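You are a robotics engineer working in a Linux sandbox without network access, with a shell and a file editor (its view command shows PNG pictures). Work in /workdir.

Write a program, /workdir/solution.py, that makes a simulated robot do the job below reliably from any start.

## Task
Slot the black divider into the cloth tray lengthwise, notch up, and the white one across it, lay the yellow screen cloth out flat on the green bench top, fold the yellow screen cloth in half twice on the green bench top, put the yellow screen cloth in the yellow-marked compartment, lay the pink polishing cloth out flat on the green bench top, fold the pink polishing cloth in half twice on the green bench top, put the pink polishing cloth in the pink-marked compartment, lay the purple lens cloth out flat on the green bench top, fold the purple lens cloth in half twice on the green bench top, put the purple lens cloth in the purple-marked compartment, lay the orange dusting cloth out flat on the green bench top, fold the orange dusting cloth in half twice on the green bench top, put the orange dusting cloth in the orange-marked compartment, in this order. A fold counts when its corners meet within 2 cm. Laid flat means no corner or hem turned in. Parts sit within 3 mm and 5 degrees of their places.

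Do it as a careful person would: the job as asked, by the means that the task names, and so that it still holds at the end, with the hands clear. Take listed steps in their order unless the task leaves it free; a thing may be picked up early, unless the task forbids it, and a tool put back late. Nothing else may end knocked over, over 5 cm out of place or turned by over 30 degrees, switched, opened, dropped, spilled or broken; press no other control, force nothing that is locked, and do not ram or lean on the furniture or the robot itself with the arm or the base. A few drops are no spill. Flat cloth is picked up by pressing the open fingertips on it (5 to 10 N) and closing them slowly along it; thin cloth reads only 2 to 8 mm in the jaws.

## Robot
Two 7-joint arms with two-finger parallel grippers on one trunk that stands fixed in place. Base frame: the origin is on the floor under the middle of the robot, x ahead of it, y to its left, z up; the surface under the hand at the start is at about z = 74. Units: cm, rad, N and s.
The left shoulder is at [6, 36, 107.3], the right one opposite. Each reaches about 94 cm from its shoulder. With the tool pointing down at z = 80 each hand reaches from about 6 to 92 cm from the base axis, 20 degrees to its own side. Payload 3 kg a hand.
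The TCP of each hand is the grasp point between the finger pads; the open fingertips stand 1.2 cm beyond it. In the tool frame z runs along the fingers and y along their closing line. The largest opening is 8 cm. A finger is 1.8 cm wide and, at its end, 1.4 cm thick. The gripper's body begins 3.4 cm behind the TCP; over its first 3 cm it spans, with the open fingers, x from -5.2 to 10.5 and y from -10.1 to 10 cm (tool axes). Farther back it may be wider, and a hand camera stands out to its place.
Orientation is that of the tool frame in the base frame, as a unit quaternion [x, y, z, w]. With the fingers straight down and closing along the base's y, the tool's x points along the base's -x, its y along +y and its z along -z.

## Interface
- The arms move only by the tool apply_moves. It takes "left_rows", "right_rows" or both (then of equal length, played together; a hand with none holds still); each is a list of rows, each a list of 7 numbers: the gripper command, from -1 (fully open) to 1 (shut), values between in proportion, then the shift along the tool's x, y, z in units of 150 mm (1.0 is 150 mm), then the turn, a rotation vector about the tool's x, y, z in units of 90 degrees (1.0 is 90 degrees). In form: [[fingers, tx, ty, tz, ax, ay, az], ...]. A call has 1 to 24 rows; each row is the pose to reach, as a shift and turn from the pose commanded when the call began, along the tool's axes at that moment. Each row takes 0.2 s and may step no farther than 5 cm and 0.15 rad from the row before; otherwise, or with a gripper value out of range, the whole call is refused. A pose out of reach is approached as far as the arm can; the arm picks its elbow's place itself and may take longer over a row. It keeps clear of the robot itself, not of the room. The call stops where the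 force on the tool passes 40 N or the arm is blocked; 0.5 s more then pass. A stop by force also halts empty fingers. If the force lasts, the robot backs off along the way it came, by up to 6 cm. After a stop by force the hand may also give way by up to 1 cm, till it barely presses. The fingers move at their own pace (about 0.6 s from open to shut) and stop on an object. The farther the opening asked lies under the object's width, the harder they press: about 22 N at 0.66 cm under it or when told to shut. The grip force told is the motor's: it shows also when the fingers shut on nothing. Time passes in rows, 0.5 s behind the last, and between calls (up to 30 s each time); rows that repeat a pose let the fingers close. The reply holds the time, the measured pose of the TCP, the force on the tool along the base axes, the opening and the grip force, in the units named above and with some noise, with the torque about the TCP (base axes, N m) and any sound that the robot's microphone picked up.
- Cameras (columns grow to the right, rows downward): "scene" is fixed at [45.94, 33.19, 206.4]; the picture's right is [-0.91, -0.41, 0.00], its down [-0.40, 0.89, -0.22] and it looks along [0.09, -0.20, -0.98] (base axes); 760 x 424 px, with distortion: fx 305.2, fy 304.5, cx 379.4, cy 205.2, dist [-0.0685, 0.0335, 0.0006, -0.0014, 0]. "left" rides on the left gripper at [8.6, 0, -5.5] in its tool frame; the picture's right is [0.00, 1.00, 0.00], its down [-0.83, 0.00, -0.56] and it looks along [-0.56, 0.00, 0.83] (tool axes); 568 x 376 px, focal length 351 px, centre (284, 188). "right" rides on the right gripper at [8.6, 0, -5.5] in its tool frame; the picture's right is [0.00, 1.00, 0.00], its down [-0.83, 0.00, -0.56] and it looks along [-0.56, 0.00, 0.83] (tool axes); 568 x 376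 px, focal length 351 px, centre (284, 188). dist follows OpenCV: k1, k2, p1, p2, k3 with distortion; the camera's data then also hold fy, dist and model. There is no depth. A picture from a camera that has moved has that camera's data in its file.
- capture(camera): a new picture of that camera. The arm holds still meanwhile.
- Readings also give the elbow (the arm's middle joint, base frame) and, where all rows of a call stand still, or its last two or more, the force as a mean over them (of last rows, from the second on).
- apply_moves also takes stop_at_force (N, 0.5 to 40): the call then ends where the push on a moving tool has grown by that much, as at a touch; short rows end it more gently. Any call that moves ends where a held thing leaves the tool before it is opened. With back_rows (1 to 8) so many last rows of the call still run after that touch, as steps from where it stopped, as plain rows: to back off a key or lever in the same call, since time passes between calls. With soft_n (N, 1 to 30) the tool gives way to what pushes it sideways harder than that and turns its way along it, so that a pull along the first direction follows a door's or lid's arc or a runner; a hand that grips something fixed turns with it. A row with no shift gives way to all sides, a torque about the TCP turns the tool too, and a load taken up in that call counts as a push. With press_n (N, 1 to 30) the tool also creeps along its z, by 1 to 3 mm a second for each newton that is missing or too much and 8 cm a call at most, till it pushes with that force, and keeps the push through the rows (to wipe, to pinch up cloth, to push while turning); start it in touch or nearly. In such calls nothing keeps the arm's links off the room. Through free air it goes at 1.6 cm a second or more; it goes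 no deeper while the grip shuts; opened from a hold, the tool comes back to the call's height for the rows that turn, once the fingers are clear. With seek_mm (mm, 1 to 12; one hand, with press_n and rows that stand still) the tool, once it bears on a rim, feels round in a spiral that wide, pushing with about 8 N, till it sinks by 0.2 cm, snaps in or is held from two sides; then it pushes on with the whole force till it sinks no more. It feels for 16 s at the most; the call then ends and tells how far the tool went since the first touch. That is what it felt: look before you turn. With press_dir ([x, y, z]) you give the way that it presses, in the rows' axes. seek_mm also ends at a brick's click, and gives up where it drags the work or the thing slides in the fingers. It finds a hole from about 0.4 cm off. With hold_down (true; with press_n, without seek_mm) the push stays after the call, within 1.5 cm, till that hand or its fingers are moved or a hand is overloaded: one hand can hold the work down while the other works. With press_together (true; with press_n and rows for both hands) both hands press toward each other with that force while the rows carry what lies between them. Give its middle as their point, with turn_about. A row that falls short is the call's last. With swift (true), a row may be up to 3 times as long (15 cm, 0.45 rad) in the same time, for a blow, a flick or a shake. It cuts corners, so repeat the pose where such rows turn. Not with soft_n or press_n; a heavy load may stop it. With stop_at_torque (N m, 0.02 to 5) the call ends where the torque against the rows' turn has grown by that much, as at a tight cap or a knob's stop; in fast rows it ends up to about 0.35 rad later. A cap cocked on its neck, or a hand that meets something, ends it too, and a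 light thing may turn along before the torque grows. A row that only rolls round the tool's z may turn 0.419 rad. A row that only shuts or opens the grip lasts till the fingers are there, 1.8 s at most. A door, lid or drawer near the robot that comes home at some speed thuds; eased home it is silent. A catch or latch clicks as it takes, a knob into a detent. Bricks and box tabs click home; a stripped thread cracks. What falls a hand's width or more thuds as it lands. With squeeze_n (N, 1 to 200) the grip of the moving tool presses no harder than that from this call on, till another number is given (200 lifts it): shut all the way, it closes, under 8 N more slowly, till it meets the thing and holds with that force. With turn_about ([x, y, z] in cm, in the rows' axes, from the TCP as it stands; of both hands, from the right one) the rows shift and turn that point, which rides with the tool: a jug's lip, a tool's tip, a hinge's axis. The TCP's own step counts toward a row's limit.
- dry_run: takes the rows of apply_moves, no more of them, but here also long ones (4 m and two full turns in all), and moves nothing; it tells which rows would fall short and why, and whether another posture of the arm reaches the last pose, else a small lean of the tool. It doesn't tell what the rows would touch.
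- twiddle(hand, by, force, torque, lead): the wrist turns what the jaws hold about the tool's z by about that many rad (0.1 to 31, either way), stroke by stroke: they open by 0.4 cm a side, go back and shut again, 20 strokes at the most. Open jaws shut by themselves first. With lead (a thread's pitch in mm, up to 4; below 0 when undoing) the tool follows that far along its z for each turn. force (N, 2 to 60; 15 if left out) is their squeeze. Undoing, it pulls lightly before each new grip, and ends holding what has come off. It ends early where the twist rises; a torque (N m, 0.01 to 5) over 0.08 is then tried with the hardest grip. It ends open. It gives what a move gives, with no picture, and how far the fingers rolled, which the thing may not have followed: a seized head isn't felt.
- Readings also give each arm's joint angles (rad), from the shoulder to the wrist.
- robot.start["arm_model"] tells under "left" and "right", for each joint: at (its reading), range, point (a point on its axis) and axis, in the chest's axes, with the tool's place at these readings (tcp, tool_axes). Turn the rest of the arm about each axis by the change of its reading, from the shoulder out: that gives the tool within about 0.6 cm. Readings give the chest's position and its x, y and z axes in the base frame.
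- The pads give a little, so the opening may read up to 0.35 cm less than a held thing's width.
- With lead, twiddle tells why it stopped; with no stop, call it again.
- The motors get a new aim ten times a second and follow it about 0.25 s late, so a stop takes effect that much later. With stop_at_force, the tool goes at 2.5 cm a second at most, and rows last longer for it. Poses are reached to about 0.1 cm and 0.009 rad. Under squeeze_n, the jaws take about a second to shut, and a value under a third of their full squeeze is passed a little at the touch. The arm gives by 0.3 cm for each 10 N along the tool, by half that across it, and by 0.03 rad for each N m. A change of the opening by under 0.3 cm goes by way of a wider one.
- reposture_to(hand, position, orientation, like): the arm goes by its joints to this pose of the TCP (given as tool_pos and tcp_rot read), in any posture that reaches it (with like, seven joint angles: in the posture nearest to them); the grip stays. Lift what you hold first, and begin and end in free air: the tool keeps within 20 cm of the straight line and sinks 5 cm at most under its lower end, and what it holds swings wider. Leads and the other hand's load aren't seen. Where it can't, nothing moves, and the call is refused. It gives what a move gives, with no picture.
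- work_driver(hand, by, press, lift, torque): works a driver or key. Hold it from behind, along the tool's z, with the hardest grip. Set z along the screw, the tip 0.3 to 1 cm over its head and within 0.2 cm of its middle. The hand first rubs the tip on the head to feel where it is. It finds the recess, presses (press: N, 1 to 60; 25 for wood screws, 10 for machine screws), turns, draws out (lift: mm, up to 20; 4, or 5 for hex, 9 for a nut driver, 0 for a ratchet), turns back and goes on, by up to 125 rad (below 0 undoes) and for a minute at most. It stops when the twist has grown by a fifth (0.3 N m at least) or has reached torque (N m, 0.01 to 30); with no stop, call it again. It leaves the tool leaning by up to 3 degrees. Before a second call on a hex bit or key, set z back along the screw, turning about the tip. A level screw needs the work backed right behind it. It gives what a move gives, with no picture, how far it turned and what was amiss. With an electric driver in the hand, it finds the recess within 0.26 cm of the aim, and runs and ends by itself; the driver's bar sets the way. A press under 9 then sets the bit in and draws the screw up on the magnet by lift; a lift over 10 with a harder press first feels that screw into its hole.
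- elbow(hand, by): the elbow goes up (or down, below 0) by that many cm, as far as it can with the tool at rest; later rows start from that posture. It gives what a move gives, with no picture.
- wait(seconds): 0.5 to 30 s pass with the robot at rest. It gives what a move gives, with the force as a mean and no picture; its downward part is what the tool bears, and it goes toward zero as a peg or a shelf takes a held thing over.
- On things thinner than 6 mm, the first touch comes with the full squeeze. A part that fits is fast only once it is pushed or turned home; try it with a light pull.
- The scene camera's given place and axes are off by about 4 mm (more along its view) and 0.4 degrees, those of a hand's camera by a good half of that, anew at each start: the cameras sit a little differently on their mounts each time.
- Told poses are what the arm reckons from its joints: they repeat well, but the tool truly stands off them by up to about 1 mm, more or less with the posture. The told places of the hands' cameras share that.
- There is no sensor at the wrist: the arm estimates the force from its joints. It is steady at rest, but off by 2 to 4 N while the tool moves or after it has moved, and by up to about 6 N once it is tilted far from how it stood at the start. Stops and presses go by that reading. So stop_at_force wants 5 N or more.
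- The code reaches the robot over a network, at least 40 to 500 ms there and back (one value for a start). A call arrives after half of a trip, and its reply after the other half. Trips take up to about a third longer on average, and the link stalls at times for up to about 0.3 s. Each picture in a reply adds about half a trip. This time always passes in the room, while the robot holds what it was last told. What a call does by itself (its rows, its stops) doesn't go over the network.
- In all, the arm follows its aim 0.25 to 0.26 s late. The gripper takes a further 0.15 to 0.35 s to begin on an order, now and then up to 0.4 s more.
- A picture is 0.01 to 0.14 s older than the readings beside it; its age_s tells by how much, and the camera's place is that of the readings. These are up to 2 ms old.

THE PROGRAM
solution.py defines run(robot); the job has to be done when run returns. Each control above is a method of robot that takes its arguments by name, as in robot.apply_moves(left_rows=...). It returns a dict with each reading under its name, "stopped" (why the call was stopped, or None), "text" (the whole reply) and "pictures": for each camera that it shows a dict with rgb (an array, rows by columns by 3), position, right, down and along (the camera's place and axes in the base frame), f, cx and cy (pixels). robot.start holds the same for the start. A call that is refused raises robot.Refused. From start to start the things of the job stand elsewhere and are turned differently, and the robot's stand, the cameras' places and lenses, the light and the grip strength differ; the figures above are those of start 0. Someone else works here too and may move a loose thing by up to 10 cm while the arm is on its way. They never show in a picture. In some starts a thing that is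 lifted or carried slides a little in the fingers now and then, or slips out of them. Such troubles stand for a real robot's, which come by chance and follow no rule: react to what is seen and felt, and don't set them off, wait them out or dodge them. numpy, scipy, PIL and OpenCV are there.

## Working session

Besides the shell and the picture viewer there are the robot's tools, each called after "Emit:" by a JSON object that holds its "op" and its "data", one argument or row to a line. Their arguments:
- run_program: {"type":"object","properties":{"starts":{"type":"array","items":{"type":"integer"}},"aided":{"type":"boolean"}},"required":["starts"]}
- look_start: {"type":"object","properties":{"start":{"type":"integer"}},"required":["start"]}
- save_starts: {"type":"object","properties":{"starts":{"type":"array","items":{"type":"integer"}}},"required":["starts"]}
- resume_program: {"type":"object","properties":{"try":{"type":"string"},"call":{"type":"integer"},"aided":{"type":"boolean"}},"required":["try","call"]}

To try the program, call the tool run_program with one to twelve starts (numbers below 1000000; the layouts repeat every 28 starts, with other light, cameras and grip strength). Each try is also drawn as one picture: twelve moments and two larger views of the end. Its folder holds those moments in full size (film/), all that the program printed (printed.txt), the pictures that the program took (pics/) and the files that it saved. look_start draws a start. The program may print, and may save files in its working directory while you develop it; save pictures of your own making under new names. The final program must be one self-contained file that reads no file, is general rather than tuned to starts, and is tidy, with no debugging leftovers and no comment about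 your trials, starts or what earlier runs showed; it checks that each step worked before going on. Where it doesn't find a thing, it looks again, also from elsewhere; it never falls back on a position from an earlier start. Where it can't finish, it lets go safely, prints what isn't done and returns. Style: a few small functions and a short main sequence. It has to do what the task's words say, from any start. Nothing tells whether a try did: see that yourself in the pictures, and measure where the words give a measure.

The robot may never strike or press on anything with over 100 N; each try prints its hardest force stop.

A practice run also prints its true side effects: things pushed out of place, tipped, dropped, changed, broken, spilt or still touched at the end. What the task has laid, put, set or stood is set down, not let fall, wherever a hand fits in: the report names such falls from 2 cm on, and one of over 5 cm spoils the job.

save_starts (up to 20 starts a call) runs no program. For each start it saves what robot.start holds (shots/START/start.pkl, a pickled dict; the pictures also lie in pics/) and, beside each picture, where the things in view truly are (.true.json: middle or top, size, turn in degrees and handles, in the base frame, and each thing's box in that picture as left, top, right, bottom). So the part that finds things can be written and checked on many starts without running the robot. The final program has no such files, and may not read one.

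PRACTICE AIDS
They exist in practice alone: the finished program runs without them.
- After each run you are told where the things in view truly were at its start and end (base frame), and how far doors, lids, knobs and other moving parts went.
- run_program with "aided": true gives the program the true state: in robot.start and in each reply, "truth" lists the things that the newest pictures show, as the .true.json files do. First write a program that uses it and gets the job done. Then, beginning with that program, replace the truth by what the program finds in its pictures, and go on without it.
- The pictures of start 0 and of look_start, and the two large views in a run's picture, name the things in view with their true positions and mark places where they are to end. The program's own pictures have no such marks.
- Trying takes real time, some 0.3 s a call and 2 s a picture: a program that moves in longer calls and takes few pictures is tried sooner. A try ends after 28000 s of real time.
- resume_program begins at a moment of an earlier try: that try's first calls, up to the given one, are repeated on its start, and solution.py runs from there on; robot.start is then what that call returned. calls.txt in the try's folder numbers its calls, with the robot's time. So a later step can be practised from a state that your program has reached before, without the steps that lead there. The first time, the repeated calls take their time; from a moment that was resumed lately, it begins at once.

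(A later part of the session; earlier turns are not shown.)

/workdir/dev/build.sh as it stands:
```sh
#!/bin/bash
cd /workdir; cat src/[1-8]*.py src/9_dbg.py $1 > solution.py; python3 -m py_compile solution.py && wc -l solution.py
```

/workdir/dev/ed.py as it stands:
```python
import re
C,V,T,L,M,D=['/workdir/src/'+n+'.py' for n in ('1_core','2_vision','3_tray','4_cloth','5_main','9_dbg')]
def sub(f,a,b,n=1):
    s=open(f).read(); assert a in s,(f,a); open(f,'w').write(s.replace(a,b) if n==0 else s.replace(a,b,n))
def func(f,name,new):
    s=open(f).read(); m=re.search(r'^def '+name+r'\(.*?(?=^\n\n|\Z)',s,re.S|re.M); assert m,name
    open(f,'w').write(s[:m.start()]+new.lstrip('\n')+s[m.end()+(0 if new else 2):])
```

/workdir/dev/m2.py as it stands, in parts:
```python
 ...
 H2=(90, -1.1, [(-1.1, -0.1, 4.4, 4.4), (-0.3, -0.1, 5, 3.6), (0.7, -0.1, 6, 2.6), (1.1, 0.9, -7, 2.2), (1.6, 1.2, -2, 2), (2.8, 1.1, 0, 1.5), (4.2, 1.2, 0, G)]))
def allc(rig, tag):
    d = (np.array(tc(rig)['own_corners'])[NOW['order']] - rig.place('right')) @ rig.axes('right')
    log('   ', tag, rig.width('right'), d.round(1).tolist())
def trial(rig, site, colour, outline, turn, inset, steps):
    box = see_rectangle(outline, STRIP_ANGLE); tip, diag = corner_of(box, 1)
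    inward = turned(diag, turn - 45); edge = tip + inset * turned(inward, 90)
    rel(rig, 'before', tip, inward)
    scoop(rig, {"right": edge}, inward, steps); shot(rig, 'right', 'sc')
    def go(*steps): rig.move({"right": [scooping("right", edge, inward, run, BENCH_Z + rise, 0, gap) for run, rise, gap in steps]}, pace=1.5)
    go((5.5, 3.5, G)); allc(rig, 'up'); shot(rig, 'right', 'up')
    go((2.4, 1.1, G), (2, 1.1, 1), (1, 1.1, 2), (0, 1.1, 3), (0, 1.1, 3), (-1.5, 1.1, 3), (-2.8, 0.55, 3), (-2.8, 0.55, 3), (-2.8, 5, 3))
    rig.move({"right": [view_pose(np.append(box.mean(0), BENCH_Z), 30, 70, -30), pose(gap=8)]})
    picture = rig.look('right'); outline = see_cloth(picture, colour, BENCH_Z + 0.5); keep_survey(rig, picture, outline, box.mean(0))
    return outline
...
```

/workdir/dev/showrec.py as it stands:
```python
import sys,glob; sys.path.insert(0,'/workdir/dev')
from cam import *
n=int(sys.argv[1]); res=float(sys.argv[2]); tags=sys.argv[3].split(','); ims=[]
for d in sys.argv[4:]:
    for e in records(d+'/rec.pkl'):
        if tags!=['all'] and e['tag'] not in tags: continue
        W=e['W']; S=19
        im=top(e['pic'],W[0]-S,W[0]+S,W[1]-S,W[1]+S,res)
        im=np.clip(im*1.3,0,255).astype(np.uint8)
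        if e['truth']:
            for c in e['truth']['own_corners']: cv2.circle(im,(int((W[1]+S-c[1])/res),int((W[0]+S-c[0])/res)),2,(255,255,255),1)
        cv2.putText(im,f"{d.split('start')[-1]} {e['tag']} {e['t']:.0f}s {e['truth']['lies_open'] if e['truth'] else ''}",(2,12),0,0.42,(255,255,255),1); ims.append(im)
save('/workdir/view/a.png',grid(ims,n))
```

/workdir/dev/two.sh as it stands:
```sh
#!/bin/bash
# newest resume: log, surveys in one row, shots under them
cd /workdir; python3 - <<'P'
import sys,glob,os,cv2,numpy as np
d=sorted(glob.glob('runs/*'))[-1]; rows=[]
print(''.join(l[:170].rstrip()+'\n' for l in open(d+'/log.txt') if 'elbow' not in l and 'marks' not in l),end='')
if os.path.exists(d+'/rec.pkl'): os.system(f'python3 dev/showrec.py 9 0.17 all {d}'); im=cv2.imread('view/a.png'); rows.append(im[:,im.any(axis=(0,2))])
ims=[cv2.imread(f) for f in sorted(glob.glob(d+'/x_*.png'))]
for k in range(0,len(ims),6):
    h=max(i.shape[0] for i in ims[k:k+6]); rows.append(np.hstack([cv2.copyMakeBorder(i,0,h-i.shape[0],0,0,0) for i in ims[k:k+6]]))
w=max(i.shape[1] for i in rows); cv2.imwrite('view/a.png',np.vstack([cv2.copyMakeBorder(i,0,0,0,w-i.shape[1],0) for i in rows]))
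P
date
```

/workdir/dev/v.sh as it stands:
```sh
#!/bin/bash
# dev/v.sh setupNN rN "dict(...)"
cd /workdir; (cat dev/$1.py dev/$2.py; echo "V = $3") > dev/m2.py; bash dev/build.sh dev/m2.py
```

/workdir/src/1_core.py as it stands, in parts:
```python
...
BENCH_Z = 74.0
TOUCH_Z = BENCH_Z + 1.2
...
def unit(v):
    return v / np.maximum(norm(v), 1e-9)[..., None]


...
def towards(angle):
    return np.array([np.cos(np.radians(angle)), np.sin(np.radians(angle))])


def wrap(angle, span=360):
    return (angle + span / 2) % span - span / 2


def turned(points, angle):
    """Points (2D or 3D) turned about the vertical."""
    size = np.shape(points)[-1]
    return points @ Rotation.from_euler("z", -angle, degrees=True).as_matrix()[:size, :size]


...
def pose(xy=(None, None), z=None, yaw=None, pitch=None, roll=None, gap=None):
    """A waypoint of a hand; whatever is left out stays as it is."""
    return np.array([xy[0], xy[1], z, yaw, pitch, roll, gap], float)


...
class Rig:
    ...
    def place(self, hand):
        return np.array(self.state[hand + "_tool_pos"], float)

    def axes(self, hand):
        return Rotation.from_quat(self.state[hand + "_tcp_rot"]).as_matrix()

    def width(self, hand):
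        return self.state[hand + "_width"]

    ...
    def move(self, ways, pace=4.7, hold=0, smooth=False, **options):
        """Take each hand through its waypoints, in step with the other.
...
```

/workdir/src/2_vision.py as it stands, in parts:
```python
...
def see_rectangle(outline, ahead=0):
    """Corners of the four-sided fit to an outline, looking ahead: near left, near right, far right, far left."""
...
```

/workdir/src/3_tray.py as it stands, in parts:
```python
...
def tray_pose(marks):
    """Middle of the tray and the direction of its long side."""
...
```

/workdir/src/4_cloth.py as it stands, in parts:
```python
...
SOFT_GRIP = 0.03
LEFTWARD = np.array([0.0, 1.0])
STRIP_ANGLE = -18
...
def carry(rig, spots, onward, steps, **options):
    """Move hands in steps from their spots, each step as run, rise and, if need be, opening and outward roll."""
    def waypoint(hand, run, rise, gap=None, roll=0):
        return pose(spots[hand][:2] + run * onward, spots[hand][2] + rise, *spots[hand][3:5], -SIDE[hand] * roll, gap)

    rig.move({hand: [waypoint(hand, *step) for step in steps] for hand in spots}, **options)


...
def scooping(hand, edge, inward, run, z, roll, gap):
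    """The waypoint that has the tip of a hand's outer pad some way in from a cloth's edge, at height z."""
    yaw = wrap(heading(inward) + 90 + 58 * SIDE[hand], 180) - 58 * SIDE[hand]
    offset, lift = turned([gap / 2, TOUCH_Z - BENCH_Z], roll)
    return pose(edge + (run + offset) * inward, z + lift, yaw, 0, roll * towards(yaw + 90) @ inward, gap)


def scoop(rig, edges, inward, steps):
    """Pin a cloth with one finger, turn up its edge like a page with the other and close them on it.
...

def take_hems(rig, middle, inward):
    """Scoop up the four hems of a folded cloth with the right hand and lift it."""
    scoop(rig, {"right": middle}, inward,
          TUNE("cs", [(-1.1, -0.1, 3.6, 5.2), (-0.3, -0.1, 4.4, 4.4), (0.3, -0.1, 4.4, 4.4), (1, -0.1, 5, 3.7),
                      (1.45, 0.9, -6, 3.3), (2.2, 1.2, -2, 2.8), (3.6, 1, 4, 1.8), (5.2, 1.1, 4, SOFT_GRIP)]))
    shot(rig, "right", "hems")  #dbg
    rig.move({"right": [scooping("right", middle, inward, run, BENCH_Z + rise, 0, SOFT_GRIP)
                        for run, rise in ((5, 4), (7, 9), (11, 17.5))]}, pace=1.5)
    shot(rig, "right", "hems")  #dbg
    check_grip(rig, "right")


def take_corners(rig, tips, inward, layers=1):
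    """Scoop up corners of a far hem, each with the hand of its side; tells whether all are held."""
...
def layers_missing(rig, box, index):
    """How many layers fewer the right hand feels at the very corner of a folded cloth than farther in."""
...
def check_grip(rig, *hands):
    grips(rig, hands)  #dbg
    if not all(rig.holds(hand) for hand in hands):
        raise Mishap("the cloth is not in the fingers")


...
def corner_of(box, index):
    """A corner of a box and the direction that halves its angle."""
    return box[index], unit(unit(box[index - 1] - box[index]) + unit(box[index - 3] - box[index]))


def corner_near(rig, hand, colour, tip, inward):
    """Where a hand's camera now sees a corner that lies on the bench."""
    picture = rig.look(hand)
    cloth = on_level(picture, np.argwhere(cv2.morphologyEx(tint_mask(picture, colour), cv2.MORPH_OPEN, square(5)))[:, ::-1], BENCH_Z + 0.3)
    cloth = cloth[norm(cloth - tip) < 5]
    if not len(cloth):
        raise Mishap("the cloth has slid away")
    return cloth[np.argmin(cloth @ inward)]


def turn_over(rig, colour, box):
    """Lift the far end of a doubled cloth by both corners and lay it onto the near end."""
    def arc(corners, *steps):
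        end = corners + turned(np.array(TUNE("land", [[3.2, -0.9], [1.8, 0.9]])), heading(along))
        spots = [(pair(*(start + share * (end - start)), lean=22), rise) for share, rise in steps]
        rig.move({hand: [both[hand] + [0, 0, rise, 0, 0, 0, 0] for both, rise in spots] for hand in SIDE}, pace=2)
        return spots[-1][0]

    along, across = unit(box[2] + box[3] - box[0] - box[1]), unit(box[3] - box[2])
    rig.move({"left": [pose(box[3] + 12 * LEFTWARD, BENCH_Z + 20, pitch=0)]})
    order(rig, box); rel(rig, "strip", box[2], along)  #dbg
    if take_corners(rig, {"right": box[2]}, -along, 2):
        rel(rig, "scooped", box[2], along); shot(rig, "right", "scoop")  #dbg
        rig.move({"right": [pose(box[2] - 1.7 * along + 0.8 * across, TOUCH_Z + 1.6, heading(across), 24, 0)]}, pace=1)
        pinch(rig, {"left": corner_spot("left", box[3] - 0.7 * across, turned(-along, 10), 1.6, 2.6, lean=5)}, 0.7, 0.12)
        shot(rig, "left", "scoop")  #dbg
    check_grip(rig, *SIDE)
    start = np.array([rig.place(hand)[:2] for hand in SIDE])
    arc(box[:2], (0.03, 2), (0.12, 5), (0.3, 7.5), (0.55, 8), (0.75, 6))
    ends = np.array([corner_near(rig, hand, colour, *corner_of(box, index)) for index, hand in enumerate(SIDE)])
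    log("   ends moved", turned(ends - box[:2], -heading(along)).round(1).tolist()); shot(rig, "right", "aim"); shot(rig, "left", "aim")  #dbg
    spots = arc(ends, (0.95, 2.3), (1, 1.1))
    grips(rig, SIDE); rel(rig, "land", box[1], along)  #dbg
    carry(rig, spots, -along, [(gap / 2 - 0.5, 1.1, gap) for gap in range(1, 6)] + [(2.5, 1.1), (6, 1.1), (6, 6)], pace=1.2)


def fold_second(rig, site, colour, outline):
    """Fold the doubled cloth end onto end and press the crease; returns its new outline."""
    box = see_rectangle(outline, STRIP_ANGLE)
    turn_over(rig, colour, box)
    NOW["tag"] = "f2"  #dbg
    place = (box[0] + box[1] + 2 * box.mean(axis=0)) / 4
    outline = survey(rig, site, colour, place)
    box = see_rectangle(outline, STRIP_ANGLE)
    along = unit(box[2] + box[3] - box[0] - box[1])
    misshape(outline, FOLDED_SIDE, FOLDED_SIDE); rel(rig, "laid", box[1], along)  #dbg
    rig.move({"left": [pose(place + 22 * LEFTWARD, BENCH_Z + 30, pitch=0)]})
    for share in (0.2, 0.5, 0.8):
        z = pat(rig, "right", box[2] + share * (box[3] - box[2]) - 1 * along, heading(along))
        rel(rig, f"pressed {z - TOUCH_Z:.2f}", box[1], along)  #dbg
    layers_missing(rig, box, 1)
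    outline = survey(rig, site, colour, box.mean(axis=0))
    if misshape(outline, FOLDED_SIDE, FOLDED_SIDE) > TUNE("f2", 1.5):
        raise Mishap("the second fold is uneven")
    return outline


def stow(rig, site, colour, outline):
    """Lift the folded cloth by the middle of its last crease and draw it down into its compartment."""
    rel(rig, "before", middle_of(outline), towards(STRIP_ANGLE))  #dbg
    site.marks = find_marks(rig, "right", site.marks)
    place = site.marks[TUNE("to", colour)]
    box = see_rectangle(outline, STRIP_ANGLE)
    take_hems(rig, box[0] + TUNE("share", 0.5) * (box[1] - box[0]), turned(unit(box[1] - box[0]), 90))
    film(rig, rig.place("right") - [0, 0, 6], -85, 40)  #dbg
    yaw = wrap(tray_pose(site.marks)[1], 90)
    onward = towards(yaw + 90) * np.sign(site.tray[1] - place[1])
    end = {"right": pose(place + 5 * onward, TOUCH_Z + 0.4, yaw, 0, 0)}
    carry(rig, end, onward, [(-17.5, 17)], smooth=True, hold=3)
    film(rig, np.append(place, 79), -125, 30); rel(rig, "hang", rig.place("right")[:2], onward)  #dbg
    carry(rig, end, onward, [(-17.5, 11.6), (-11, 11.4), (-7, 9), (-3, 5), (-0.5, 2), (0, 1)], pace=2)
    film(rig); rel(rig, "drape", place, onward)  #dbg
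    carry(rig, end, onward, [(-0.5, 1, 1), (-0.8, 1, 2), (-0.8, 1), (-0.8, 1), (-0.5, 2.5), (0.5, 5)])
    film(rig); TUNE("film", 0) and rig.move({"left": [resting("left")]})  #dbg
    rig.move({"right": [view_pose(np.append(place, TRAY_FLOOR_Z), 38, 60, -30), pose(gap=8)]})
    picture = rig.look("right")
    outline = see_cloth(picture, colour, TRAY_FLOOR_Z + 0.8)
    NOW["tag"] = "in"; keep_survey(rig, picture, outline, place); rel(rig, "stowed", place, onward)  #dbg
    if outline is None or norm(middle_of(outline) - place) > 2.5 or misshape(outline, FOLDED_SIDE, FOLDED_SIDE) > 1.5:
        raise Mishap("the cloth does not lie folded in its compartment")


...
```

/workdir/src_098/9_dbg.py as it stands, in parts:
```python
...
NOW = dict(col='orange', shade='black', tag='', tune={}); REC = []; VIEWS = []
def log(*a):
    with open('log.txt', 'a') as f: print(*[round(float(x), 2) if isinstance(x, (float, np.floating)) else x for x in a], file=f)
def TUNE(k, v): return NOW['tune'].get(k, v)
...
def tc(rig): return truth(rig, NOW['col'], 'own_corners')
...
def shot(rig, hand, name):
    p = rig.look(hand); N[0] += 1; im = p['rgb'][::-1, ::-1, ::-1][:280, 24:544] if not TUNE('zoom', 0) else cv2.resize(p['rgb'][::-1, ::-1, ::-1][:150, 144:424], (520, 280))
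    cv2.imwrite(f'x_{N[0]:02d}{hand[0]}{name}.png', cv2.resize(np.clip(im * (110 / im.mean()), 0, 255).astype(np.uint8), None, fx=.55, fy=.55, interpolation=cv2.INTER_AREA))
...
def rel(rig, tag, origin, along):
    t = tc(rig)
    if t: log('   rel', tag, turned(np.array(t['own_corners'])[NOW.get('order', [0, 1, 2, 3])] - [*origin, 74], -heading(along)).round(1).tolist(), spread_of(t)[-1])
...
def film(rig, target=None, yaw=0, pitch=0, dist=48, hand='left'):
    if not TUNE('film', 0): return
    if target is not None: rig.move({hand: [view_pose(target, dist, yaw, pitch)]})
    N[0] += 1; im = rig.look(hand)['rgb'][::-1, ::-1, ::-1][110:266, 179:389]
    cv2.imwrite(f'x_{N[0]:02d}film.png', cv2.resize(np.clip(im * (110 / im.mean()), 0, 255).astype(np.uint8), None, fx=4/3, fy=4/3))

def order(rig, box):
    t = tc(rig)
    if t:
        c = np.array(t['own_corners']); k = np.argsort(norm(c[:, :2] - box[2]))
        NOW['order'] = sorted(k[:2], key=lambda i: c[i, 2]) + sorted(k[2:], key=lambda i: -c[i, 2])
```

View /workdir/view/a.png

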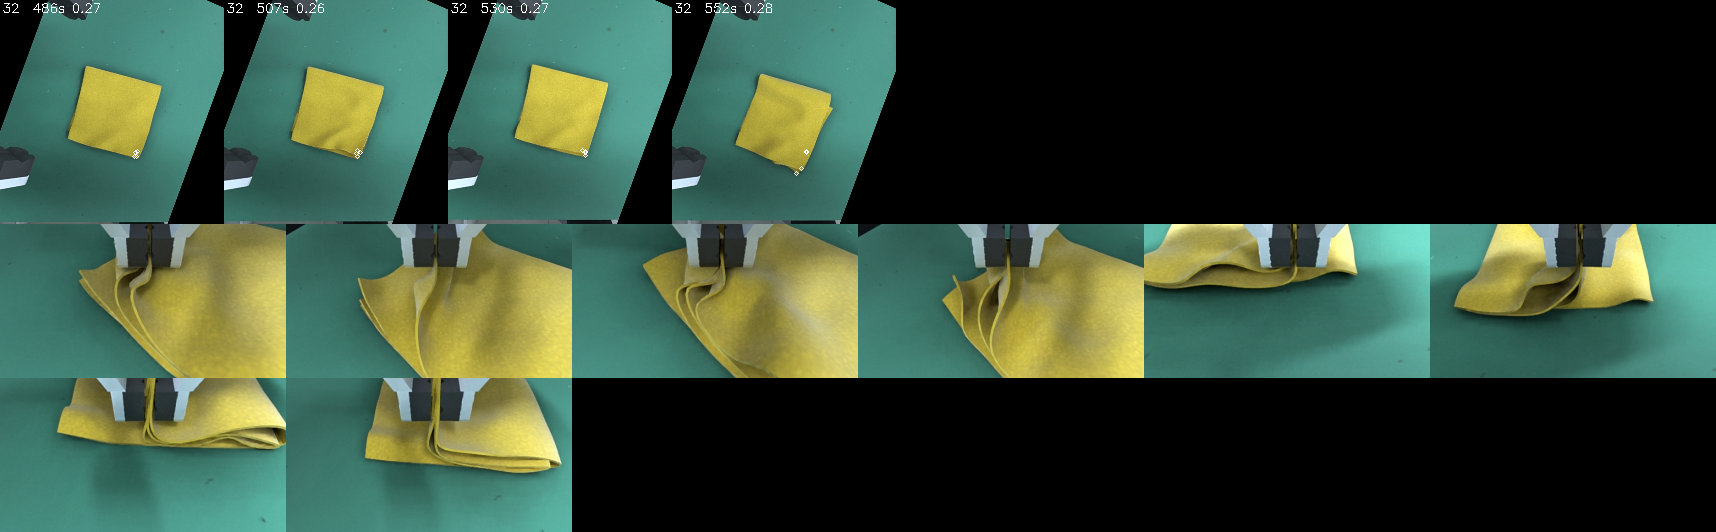

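```bash
cd /workdir; cat > /tmp/e.py <<'P'
exec(open('dev/ed.py').read())
func(L,'take_hems','''def take_tips(rig, tip, inward):
    """Scoop up the four corners of a folded cloth with the right hand and lift it by them."""
    def go(*steps):
        rig.move({"right": [scooping("right", tip, inward, run, BENCH_Z + rise, 0, SOFT_GRIP) for run, rise in steps]}, pace=1.5)

    scoop(rig, {"right": tip}, inward,
          TUNE("cs", [(-1.3, -0.1, 3.2, 6.6), (0, -0.1, 3.5, 5.3), (1.8, -0.1, 4.5, 3.5), (2.1, 1, -7, 3.2),
                      (2.6, 1.7, -4, 3), (3.8, 1.4, 8, 2.4), (5.4, 1.1, 8, SOFT_GRIP)]))
    shot(rig, "right", "tips")  #dbg
    go((5.5, 3.5))
    shot(rig, "right", "tips"); allc(rig, "up")  #dbg
    go((7, 9), (13, 19), (15, 24))
    check_grip(rig, "right")
''')
sub(L,'''def corner_near(''','''def turn_up(rig, box):
    """Leave the near corners of a doubled cloth a little raised, so that a finger can get under them later."""
    across = unit(box[0] - box[1])
    held = take_corners(rig, {"right": box[1]}, across, 2)
    rel(rig, "near pair", box[1], turned(across, -90)); shot(rig, "right", "near")  #dbg
    spot = scooping("right", box[1] + 0.9 * turned(across, -90), across, 2, BENCH_Z, 0, 0)
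    carry(rig, {"right": spot}, across, [(0, 1.1), (0, 1.1, 2.5), (0, 1.1), (0, 1.1), (0, 6)], pace=1.2)
    rel(rig, "turned up", box[1], turned(across, -90)); shot(rig, "right", "near")  #dbg
    return held


def corner_near(''')
sub(L,'''    box = see_rectangle(outline, STRIP_ANGLE)
    turn_over(rig, colour, box)
''','''    box = see_rectangle(outline, STRIP_ANGLE)
    order(rig, box)  #dbg
    rig.move({"left": [pose(box[3] + 12 * LEFTWARD, BENCH_Z + 20, pitch=0)]})
    turn_up(rig, box)
    turn_over(rig, colour, box)
''')
sub(L,'''    rig.move({"left": [pose(box[3] + 12 * LEFTWARD, BENCH_Z + 20, pitch=0)]})
    order(rig, box); rel(''','''    rel(''')
sub(L,"for share in (0.2, 0.5, 0.8):","for share in (0.25, 0.75):")
sub(L,"    layers_missing(rig, box, 1)\n","")
s=open(L).read(); a=s.index('    box = see_rectangle(outline, STRIP_ANGLE)\n    take_hems'); b=s.index('    film(rig); TUNE("film", 0)')
s=s[:a]+'''    take_tips(rig, *corner_of(see_rectangle(outline, STRIP_ANGLE), 1))
    film(rig, rig.place("right") - [0, 0, 9], -85, 40, 58)  #dbg
    yaw = wrap(tray_pose(site.marks)[1], 90) + 45
    onward = towards(yaw + 90)
    end = {"right": pose(place + 6.5 * onward, TOUCH_Z + 0.4, yaw, 0, 0)}
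    carry(rig, end, onward, [(-21, 23)], smooth=True, hold=3)
    film(rig, np.append(place - 4 * onward, 82), -105, 30, 62); rel(rig, "hang", rig.place("right")[:2], onward)  #dbg
    carry(rig, end, onward, [(-21, 18), (-14, 17.5), (-9, 14), (-4, 8)], pace=2)
    film(rig)  #dbg
    carry(rig, end, onward, [(-1, 3), (0, 1.1)], pace=2)
    film(rig); rel(rig, "drape", place, onward)  #dbg
    carry(rig, end, onward, [(0, 1.1, 1), (0.2, 1.1, 2.2), (0.2, 1.1), (0.2, 1.1), (0.2, 2.5), (0.5, 5)])
'''+s[b:]
s=s.replace("Lift the folded cloth by the middle of its last crease and","Lift the folded cloth by its four corners and")
open(L,'w').write(s)
open(D,'a').write('''
def allc(rig, tag):
    t = tc(rig)
    if t: log('   ', tag, rig.width('right'), ((np.array(t['own_corners'])[NOW.get('order', [0, 1, 2, 3])] - rig.place('right')) @ rig.axes('right')).round(1).tolist())
''')
P
python3 /tmp/e.py; bash dev/v.sh setup32 r16 "dict(f1=2,f2=3,film=1)"
```

```text
1295 solution.py
```

Emit:
{"op": "resume_program", "data": {
  "try": "046_start32",
  "call": 134,
  "aided": true
}}

```text
start 32: the program ran to its end; ended at 457 s after 57 calls; force stops 0; side effects: cl yellow is still touched; picture: runs/106_start32/film.png
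truly, at the start (base frame, cm): black divider middle [68.6, 5.7, 76.5], turned -80.0 degrees; white divider middle [73.8, 6.6, 76.5], turned -80.0 degrees; yellow screen cloth middle [35.2, 27.4, 75.7], its own corners [[38.9, 26.5, 74.1], [34.3, 35.1, 74.1], [31.3, 21.8, 74.6], [36.6, 16.1, 74.2]], 22% lying open; green bench top top [63.0, 2.5, 74.0], turned 90.0 degrees; yellow-marked compartment top [36.3, -22.8, 74.4], turned -90.0 degrees; pink polishing cloth middle [37.8, 51.6, 75.8], its own corners [[39.9, 44.9, 74.1], [32.3, 53.0, 74.1], [33.4, 63.5, 74.1], [42.4, 48.2, 74.2]], 38% lying open; pink-marked compartment top [53.7, -22.8, 74.4], turned -90.0 degrees; purple lens cloth middle [59.2, 52.7, 75.5], its own corners [[61.9, 57.5, 74.1], [56.0, 63.1, 74.1], [49.4, 58.6, 75.8], [58.7, 49.1, 74.1]], 38% lying open; purple-marked compartment top [36.3, -39.2, 74.4], turned -90.0 degrees; orange dusting cloth middle [64.5, 19.1, 77.4], its own corners [[62.5, 12.9, 74.9], [57.1, 19.4, 74.1], [61.9, 18.4, 78.7], [74.6, 16.9, 77.0]], 23% lying open; orange-marked compartment top [53.7, -39.2, 74.4], turned -90.0 degrees; divider stand middle [71.2, 6.1, 75.0], turned -80.0 degrees; cloth tray middle [45.0, -31.0, 76.0], turned -90.0 degrees
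truly, at the end (base frame, cm): black divider middle [68.6, 5.7, 76.5], turned -80.0 degrees; white divider middle [73.7, 6.6, 76.5], turned -80.0 degrees; yellow screen cloth middle [48.1, 12.0, 93.1], its own corners [[48.1, 11.8, 99.5], [48.9, 12.1, 101.8], [48.1, 11.4, 98.8], [47.8, 11.9, 99.8]], 13% lying open; green bench top top [63.0, 2.5, 74.0], turned 90.0 degrees; yellow-marked compartment top [36.3, -22.8, 74.4], turned -90.0 degrees; pink polishing cloth middle [37.8, 51.6, 75.8], its own corners [[39.9, 44.9, 74.1], [32.3, 53.0, 74.1], [33.4, 63.5, 74.1], [42.4, 48.2, 74.2]], 38% lying open; pink-marked compartment top [53.7, -22.8, 74.4], turned -90.0 degrees; purple lens cloth middle [59.2, 52.7, 75.5], its own corners [[61.9, 57.5, 74.1], [56.0, 63.1, 74.1], [49.4, 58.6, 75.8], [58.7, 49.1, 74.1]], 38% lying open; purple-marked compartment top [36.3, -39.2, 74.4], turned -90.0 degrees; orange dusting cloth middle [84.3, 33.4, 76.1], its own corners [[79.6, 31.6, 74.1], [77.7, 32.6, 74.1], [78.4, 37.2, 74.2], [85.6, 31.7, 74.1]], 25% lying open; orange-marked compartment top [53.7, -39.2, 74.4], turned -90.0 degrees; divider stand middle [71.2, 6.2, 75.0], turned -80.0 degrees
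```

```bash
cd /workdir; bash dev/two.sh
```

```text
   scoop 356.7 {'right': (74.01, 0.18)}
   grips 0.18 27.9 [-0.4  0.1  0.3]
   rel near pair [[24.6, 1.2, 0.1], [24.8, 1.2, 0.4], [1.2, 5.0, 2.1], [0.9, 4.9, 1.3]] 24.2
   rel turned up [[24.7, 1.2, 0.1], [24.9, 1.3, 0.5], [0.8, 1.6, 1.4], [1.2, 1.5, 1.4]] 24.1
   rel strip [[-1.1, -0.3, 0.1], [-0.9, -0.2, 0.5], [-24.9, 1.6, 1.4], [-24.6, 1.5, 1.4]] 24.1
   scoop 375.4 {'right': (74.01, 0.18)}
   grips 0.18 27.7 [ 0.7 -0.1  0. ]
   rel scooped [[-4.9, 0.2, 2.3], [-5.6, -0.5, 0.8], [-24.9, 1.6, 1.4], [-24.6, 1.5, 1.4]] 20.1
   pinch 385.5 0 [75.47] [(5.8, 0.23)]
   grips 0.23 21.2 [-11.3  -1.3   0.3] 0.18 28.3 [ 0.7  0.  -0. ]
   ends moved [[0.1, -0.0], [1.0, 1.2]]
   grips 0.23 20.9 [-9.2  0.1  3.9] 0.18 28.2 [ 0.7  0.  -0. ]
   rel land [[2.8, 1.6, 2.1], [2.0, 1.7, 0.5], [0.6, 1.0, 0.5], [0.7, 0.5, 0.2]] 3.0
 survey yellow f2 t 405.5 area 151 (0.25, 77.3) [0.4 0.8 0.8 1.3 1.4 1.6]
  shape [11.81 12.01 13.09 12.43] blunt 0.83 ragged 0.69
   rel laid [[-0.2, 0.0, 1.4], [1.3, 0.3, 0.9], [-0.0, 0.2, 0.6], [0.1, -0.2, 0.7]] 1.6
   rel pressed 1.39 [[-0.1, -0.1, 1.2], [1.2, 0.3, 1.0], [-0.0, 0.3, 0.7], [0.1, -0.2, 0.7]] 1.4
   rel pressed 0.63 [[-0.1, -0.1, 1.2], [1.2, 0.3, 1.1], [0.1, 0.2, 0.7], [0.1, -0.2, 0.6]] 1.4
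 survey yellow f2 t 426.4 area 156 (0.26, 76.3) [0.4 0.6 0.7 1.2 1.3 1.4]
  shape [12.4  11.98 12.71 12.93] blunt 0.45 ragged 0.26
   rel before [[-5.9, -6.2, 1.2], [-4.5, -5.8, 1.1], [-5.7, -5.9, 0.7], [-5.6, -6.3, 0.6]] 1.4
   scoop 446.1 {'right': (74.03, 0.6)}
    up 0.57 [[0.4, -0.5, -2.7], [0.3, -0.0, -0.3], [0.1, 0.2, -0.6], [0.7, 0.2, 0.4]]
   grips 0.57 3.8 [ 0.3 -0.  -0.4]
pitch)]})
                           ~~~~~~~~^^^^^^^^^^^^^^^^^^^^^^^^^^^^^^^^^^^^^^^^^^^^^^^
  File "solution.py", line 156, in move
    raise Mishap(stopped)
<run_path>.Mishap: stopped in row 2 (left hand): the arm was blocked (hand on something outside); the commanded pose is now the measured one

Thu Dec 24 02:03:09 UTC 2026
```

View /workdir/view/a.png

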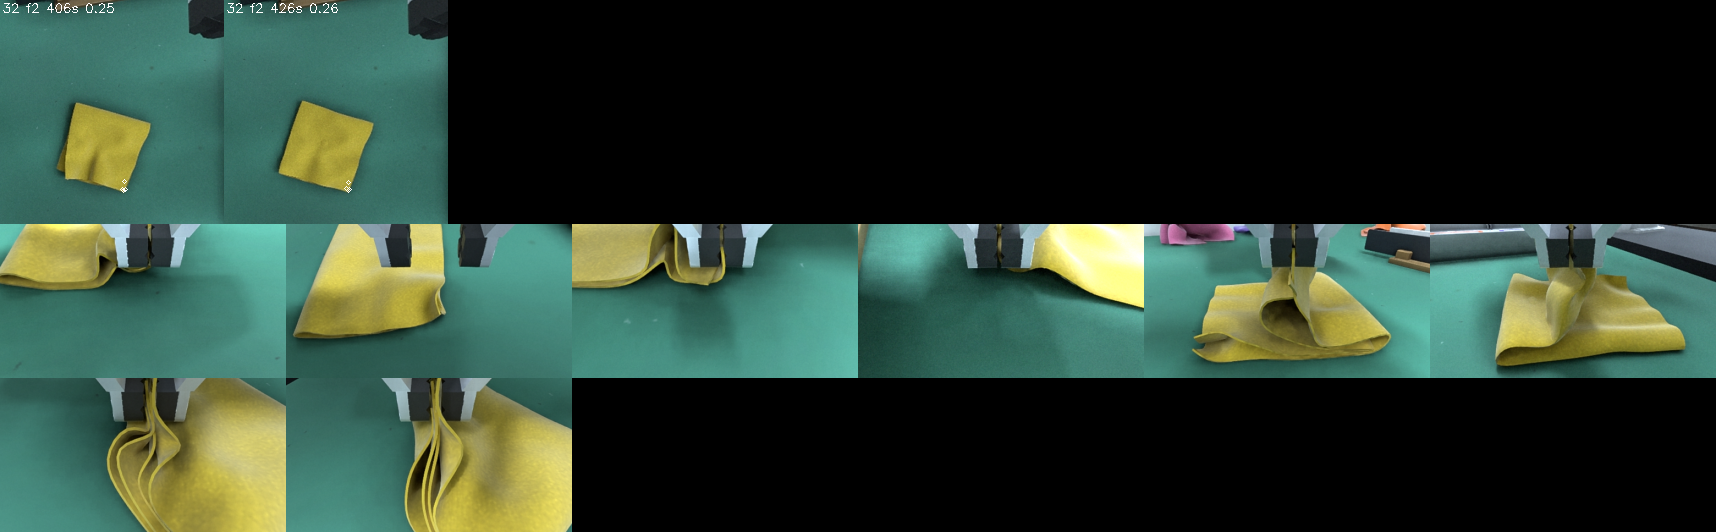

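```bash
cd /workdir && wc -l src/* && cat src/1_core.py
```

```text
  211 src/1_core.py
  147 src/2_vision.py
  192 src/3_tray.py
  595 src/4_cloth.py
   47 src/5_main.py
   82 src/9_dbg.py
 1274 total
"""Slot two dividers into a tray, then lay out, fold and stow four cloths.

Lengths are in cm and angles in degrees, in the robot's base frame.
"""
import re
from contextlib import suppress

import cv2
import numpy as np
from scipy.ndimage import distance_transform_edt, map_coordinates
from scipy.optimize import least_squares
from scipy.spatial.transform import Rotation

SIDE = {"left": 1, "right": -1}
OTHER = {"left": "right", "right": "left"}
SHOULDER = {"left": np.array([6.0, 36.0]), "right": np.array([6.0, -36.0])}
CAMERA_PLACE = np.array([8.6, 0.0, -5.5])
CAMERA_AXIS = np.array([-0.56, 0.0, 0.83])
BENCH_Z = 74.0
TOUCH_Z = BENCH_Z + 1.2
TRAY_FLOOR_Z = BENCH_Z + 0.4
TRAY_RIM_Z = BENCH_Z + 4.0
COLOURS = ("yellow", "pink", "purple", "orange")


class Mishap(Exception):
    """A step did not go as planned."""


# ---------------------------------------------------------------- geometry

def norm(v):
    return np.linalg.norm(v, axis=-1)


def unit(v):
    return v / np.maximum(norm(v), 1e-9)[..., None]


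def heading(v):
    return np.degrees(np.arctan2(v[1], v[0]))


def towards(angle):
    return np.array([np.cos(np.radians(angle)), np.sin(np.radians(angle))])


def wrap(angle, span=360):
    return (angle + span / 2) % span - span / 2


def turned(points, angle):
    """Points (2D or 3D) turned about the vertical."""
    size = np.shape(points)[-1]
    return points @ Rotation.from_euler("z", -angle, degrees=True).as_matrix()[:size, :size]


# ------------------------------------------------------------------ motion

def tool_axes(yaw, pitch=0.0, roll=0.0):
    """Fingers down, camera facing along yaw; pitch swings the fingers forward."""
    return Rotation.from_euler("ZYX", [yaw, -pitch, roll], degrees=True).as_matrix() * [-1, 1, -1]


def tool_angles(axes):
    return Rotation.from_matrix(axes * [-1, 1, -1]).as_euler("ZYX", degrees=True) * [1, -1, 1]


def pose(xy=(None, None), z=None, yaw=None, pitch=None, roll=None, gap=None):
    """A waypoint of a hand; whatever is left out stays as it is."""
    return np.array([xy[0], xy[1], z, yaw, pitch, roll, gap], float)


def view_pose(target, distance, yaw, pitch):
    """The waypoint at which a hand's camera looks at a 3D point."""
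    place = target - tool_axes(yaw, pitch) @ (CAMERA_PLACE + distance * CAMERA_AXIS)
    return pose(place, place[2], yaw, pitch, 0)


def bearing(hand, xy):
    return heading(xy - SHOULDER[hand])


def reach(hand, xy):
    return norm(xy - SHOULDER[hand])


def easy_yaw(hand, xy, yaw, span=360):
    """The yaw, give or take whole spans, nearest the middle of the wrist's range."""
    middle = bearing(hand, xy[:2]) - 45 * SIDE[hand]
    return middle + wrap(yaw - middle, span)


class Rig:
    """The robot, moved by waypoints in the base frame."""

    def __init__(self, robot):
        self.robot = robot
        self.state = robot.start
        self.aim = {hand: self.measured(hand) for hand in SIDE}
        self.mount = {hand: np.zeros(6) for hand in SIDE}

    def place(self, hand):
        return np.array(self.state[hand + "_tool_pos"], float)

    def axes(self, hand):
        return Rotation.from_quat(self.state[hand + "_tcp_rot"]).as_matrix()

    def width(self, hand):
        return self.state[hand + "_width"]

    def holds(self, hand):
        return self.aim[hand][6] < 0.1 and self.width(hand) > 0.11

    def measured(self, hand):
        place = self.place(hand)
        yaw, pitch, roll = tool_angles(self.axes(hand))
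        return pose(place, place[2], easy_yaw(hand, place, yaw), pitch, roll, self.width(hand))

    def look(self, hand):
        return remounted(self.robot.capture(camera=hand)["pictures"][hand], self.mount[hand])

    def raise_elbows(self):
        """Bring back an elbow that has drifted to the side; the hands must be in free air."""
        for hand in SIDE:
            joints, place = self.state[hand + "_joint angles"], self.measured(hand)
            if abs(joints[2]) > 0.3 and place[4] < 35:
                swing, twist = SIDE[hand] * np.radians([-bearing(hand, place[:2]), place[3] - bearing(hand, place[:2])])
                upright = [swing, joints[1], 0, joints[3], 0, joints[5], twist]
                before = self.state["t"]  #dbg
                with suppress(self.robot.Refused):
                    self.state = self.robot.reposture_to(hand=hand, position=place[:3].tolist(), like=[*map(float, upright)],
                                                         orientation=list(self.state[hand + "_tcp_rot"]))
                log("   elbow", before, self.state["t"] - before, hand, joints[:3], self.state[hand + "_joint angles"][:3], norm(self.place(hand) - place[:3]), self.state["stopped"])  #dbg

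    def move(self, ways, pace=4.7, hold=0, smooth=False, **options):
        """Take each hand through its waypoints, in step with the other.

        Returns whether a touch that was asked for ended the move. A knock is a Mishap;
        after a stop without force, the move goes on.
        """
        legs = max(len(way) for way in ways.values())
        paths = np.array([[self.aim[hand]] + way + [pose()] * (legs - len(way)) for hand, way in ways.items()])
        for leg in range(legs):
            paths[:, leg + 1] = np.where(np.isnan(paths[:, leg + 1]), paths[:, leg], paths[:, leg + 1])
        for _ in range(5):
            paths[:, 0, :6] = [self.measured(hand)[:6] for hand in ways]
            stopped, leg = self.follow(dict(zip(ways, paths)), row_moments(paths, pace, hold, smooth), options)
            if not stopped:
                return False
            if "force" in stopped:
                break
            paths = paths[:, leg:]
        if "force" in stopped and "stop_at_force" in options:
            return True
        raise Mishap(stopped)

    def follow(self, paths, moments, options):
        """Play the rows of some paths; returns why and on which leg they were stopped, if so."""
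        for first in range(0, len(moments), 24):
            part = moments[first:first + 24]
            tracks = {hand: np.array([np.interp(part, range(len(path)), column) for column in path.T]).T
                      for hand, path in paths.items()}
            rows = {hand + "_rows": [self.row(hand, point) for point in track] for hand, track in tracks.items()}
            self.state = self.robot.apply_moves(**rows, **options)
            trace(self, tracks, options)  #dbg
            stopped = self.state["stopped"]
            found = re.search(r"row (\d+)", stopped or "")
            last = min(int(found[1]), len(part)) - 1 if found else -1
            self.aim.update({hand: track[last] for hand, track in tracks.items()})
            if stopped:
                self.stay(*paths)
                return stopped, int(np.ceil(part[last])) - 1
            if first + 24 < len(moments) and any(norm(self.place(hand) - self.aim[hand][:3]) > 0.25 for hand in paths):
                return "a hand falls short", int(part[-1])
        return None, None

    def feel_down(self, hand):
        """Lower a hand slowly till it touches; returns its height."""
        self.move({hand: [pose(z=TOUCH_Z - 0.4)]}, pace=0.08, stop_at_force=5)
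        return self.place(hand)[2]

    def feel_in(self, hand):
        """Press what the shut hand holds on a rim and feel round till it sinks."""
        self.state = self.robot.apply_moves(**{hand + "_rows": [[1, 0, 0, 0, 0, 0, 0]] * 2}, press_n=10, seek_mm=4)
        log("   seek", self.state["t"], self.place(hand), self.state["stopped"], [l for l in self.state["text"].split("\n") if "seek" in l or "felt" in l or "sank" in l])  #dbg
        self.stay(hand)

    def stay(self, *hands):
        for hand in hands:
            self.aim[hand][:6] = self.measured(hand)[:6]

    def row(self, hand, point):
        axes = self.axes(hand)
        shift = (point[:3] - self.place(hand)) @ axes / 15
        turn = Rotation.from_matrix(axes.T @ tool_axes(*point[3:6])).as_rotvec(degrees=True) / 90
        return [float(value) for value in (np.clip(1 - point[6] / 4, -1, 1), *shift, *turn)]


def row_moments(paths, pace, hold, smooth):
    """Where along the paths' legs the rows fall, so that no row steps too far."""
    step = np.abs(np.diff(paths, axis=1))
    turn = np.hypot(step[..., 3] + step[..., 5], step[..., 4])
    rows = np.maximum(np.maximum(norm(step[..., :3]) / pace, turn / 8).max(axis=0), 1)
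    marks = np.append(0, np.cumsum(rows if smooth else np.ceil(rows)))
    share = np.linspace(0, 1, int(np.ceil(marks[-1] * (1.5 if smooth else 1))) + 1)[1:]
    if smooth:
        share = share ** 2 * (3 - 2 * share)
    return np.interp(np.append(share, [1] * hold) * marks[-1], marks, range(len(marks)))
```

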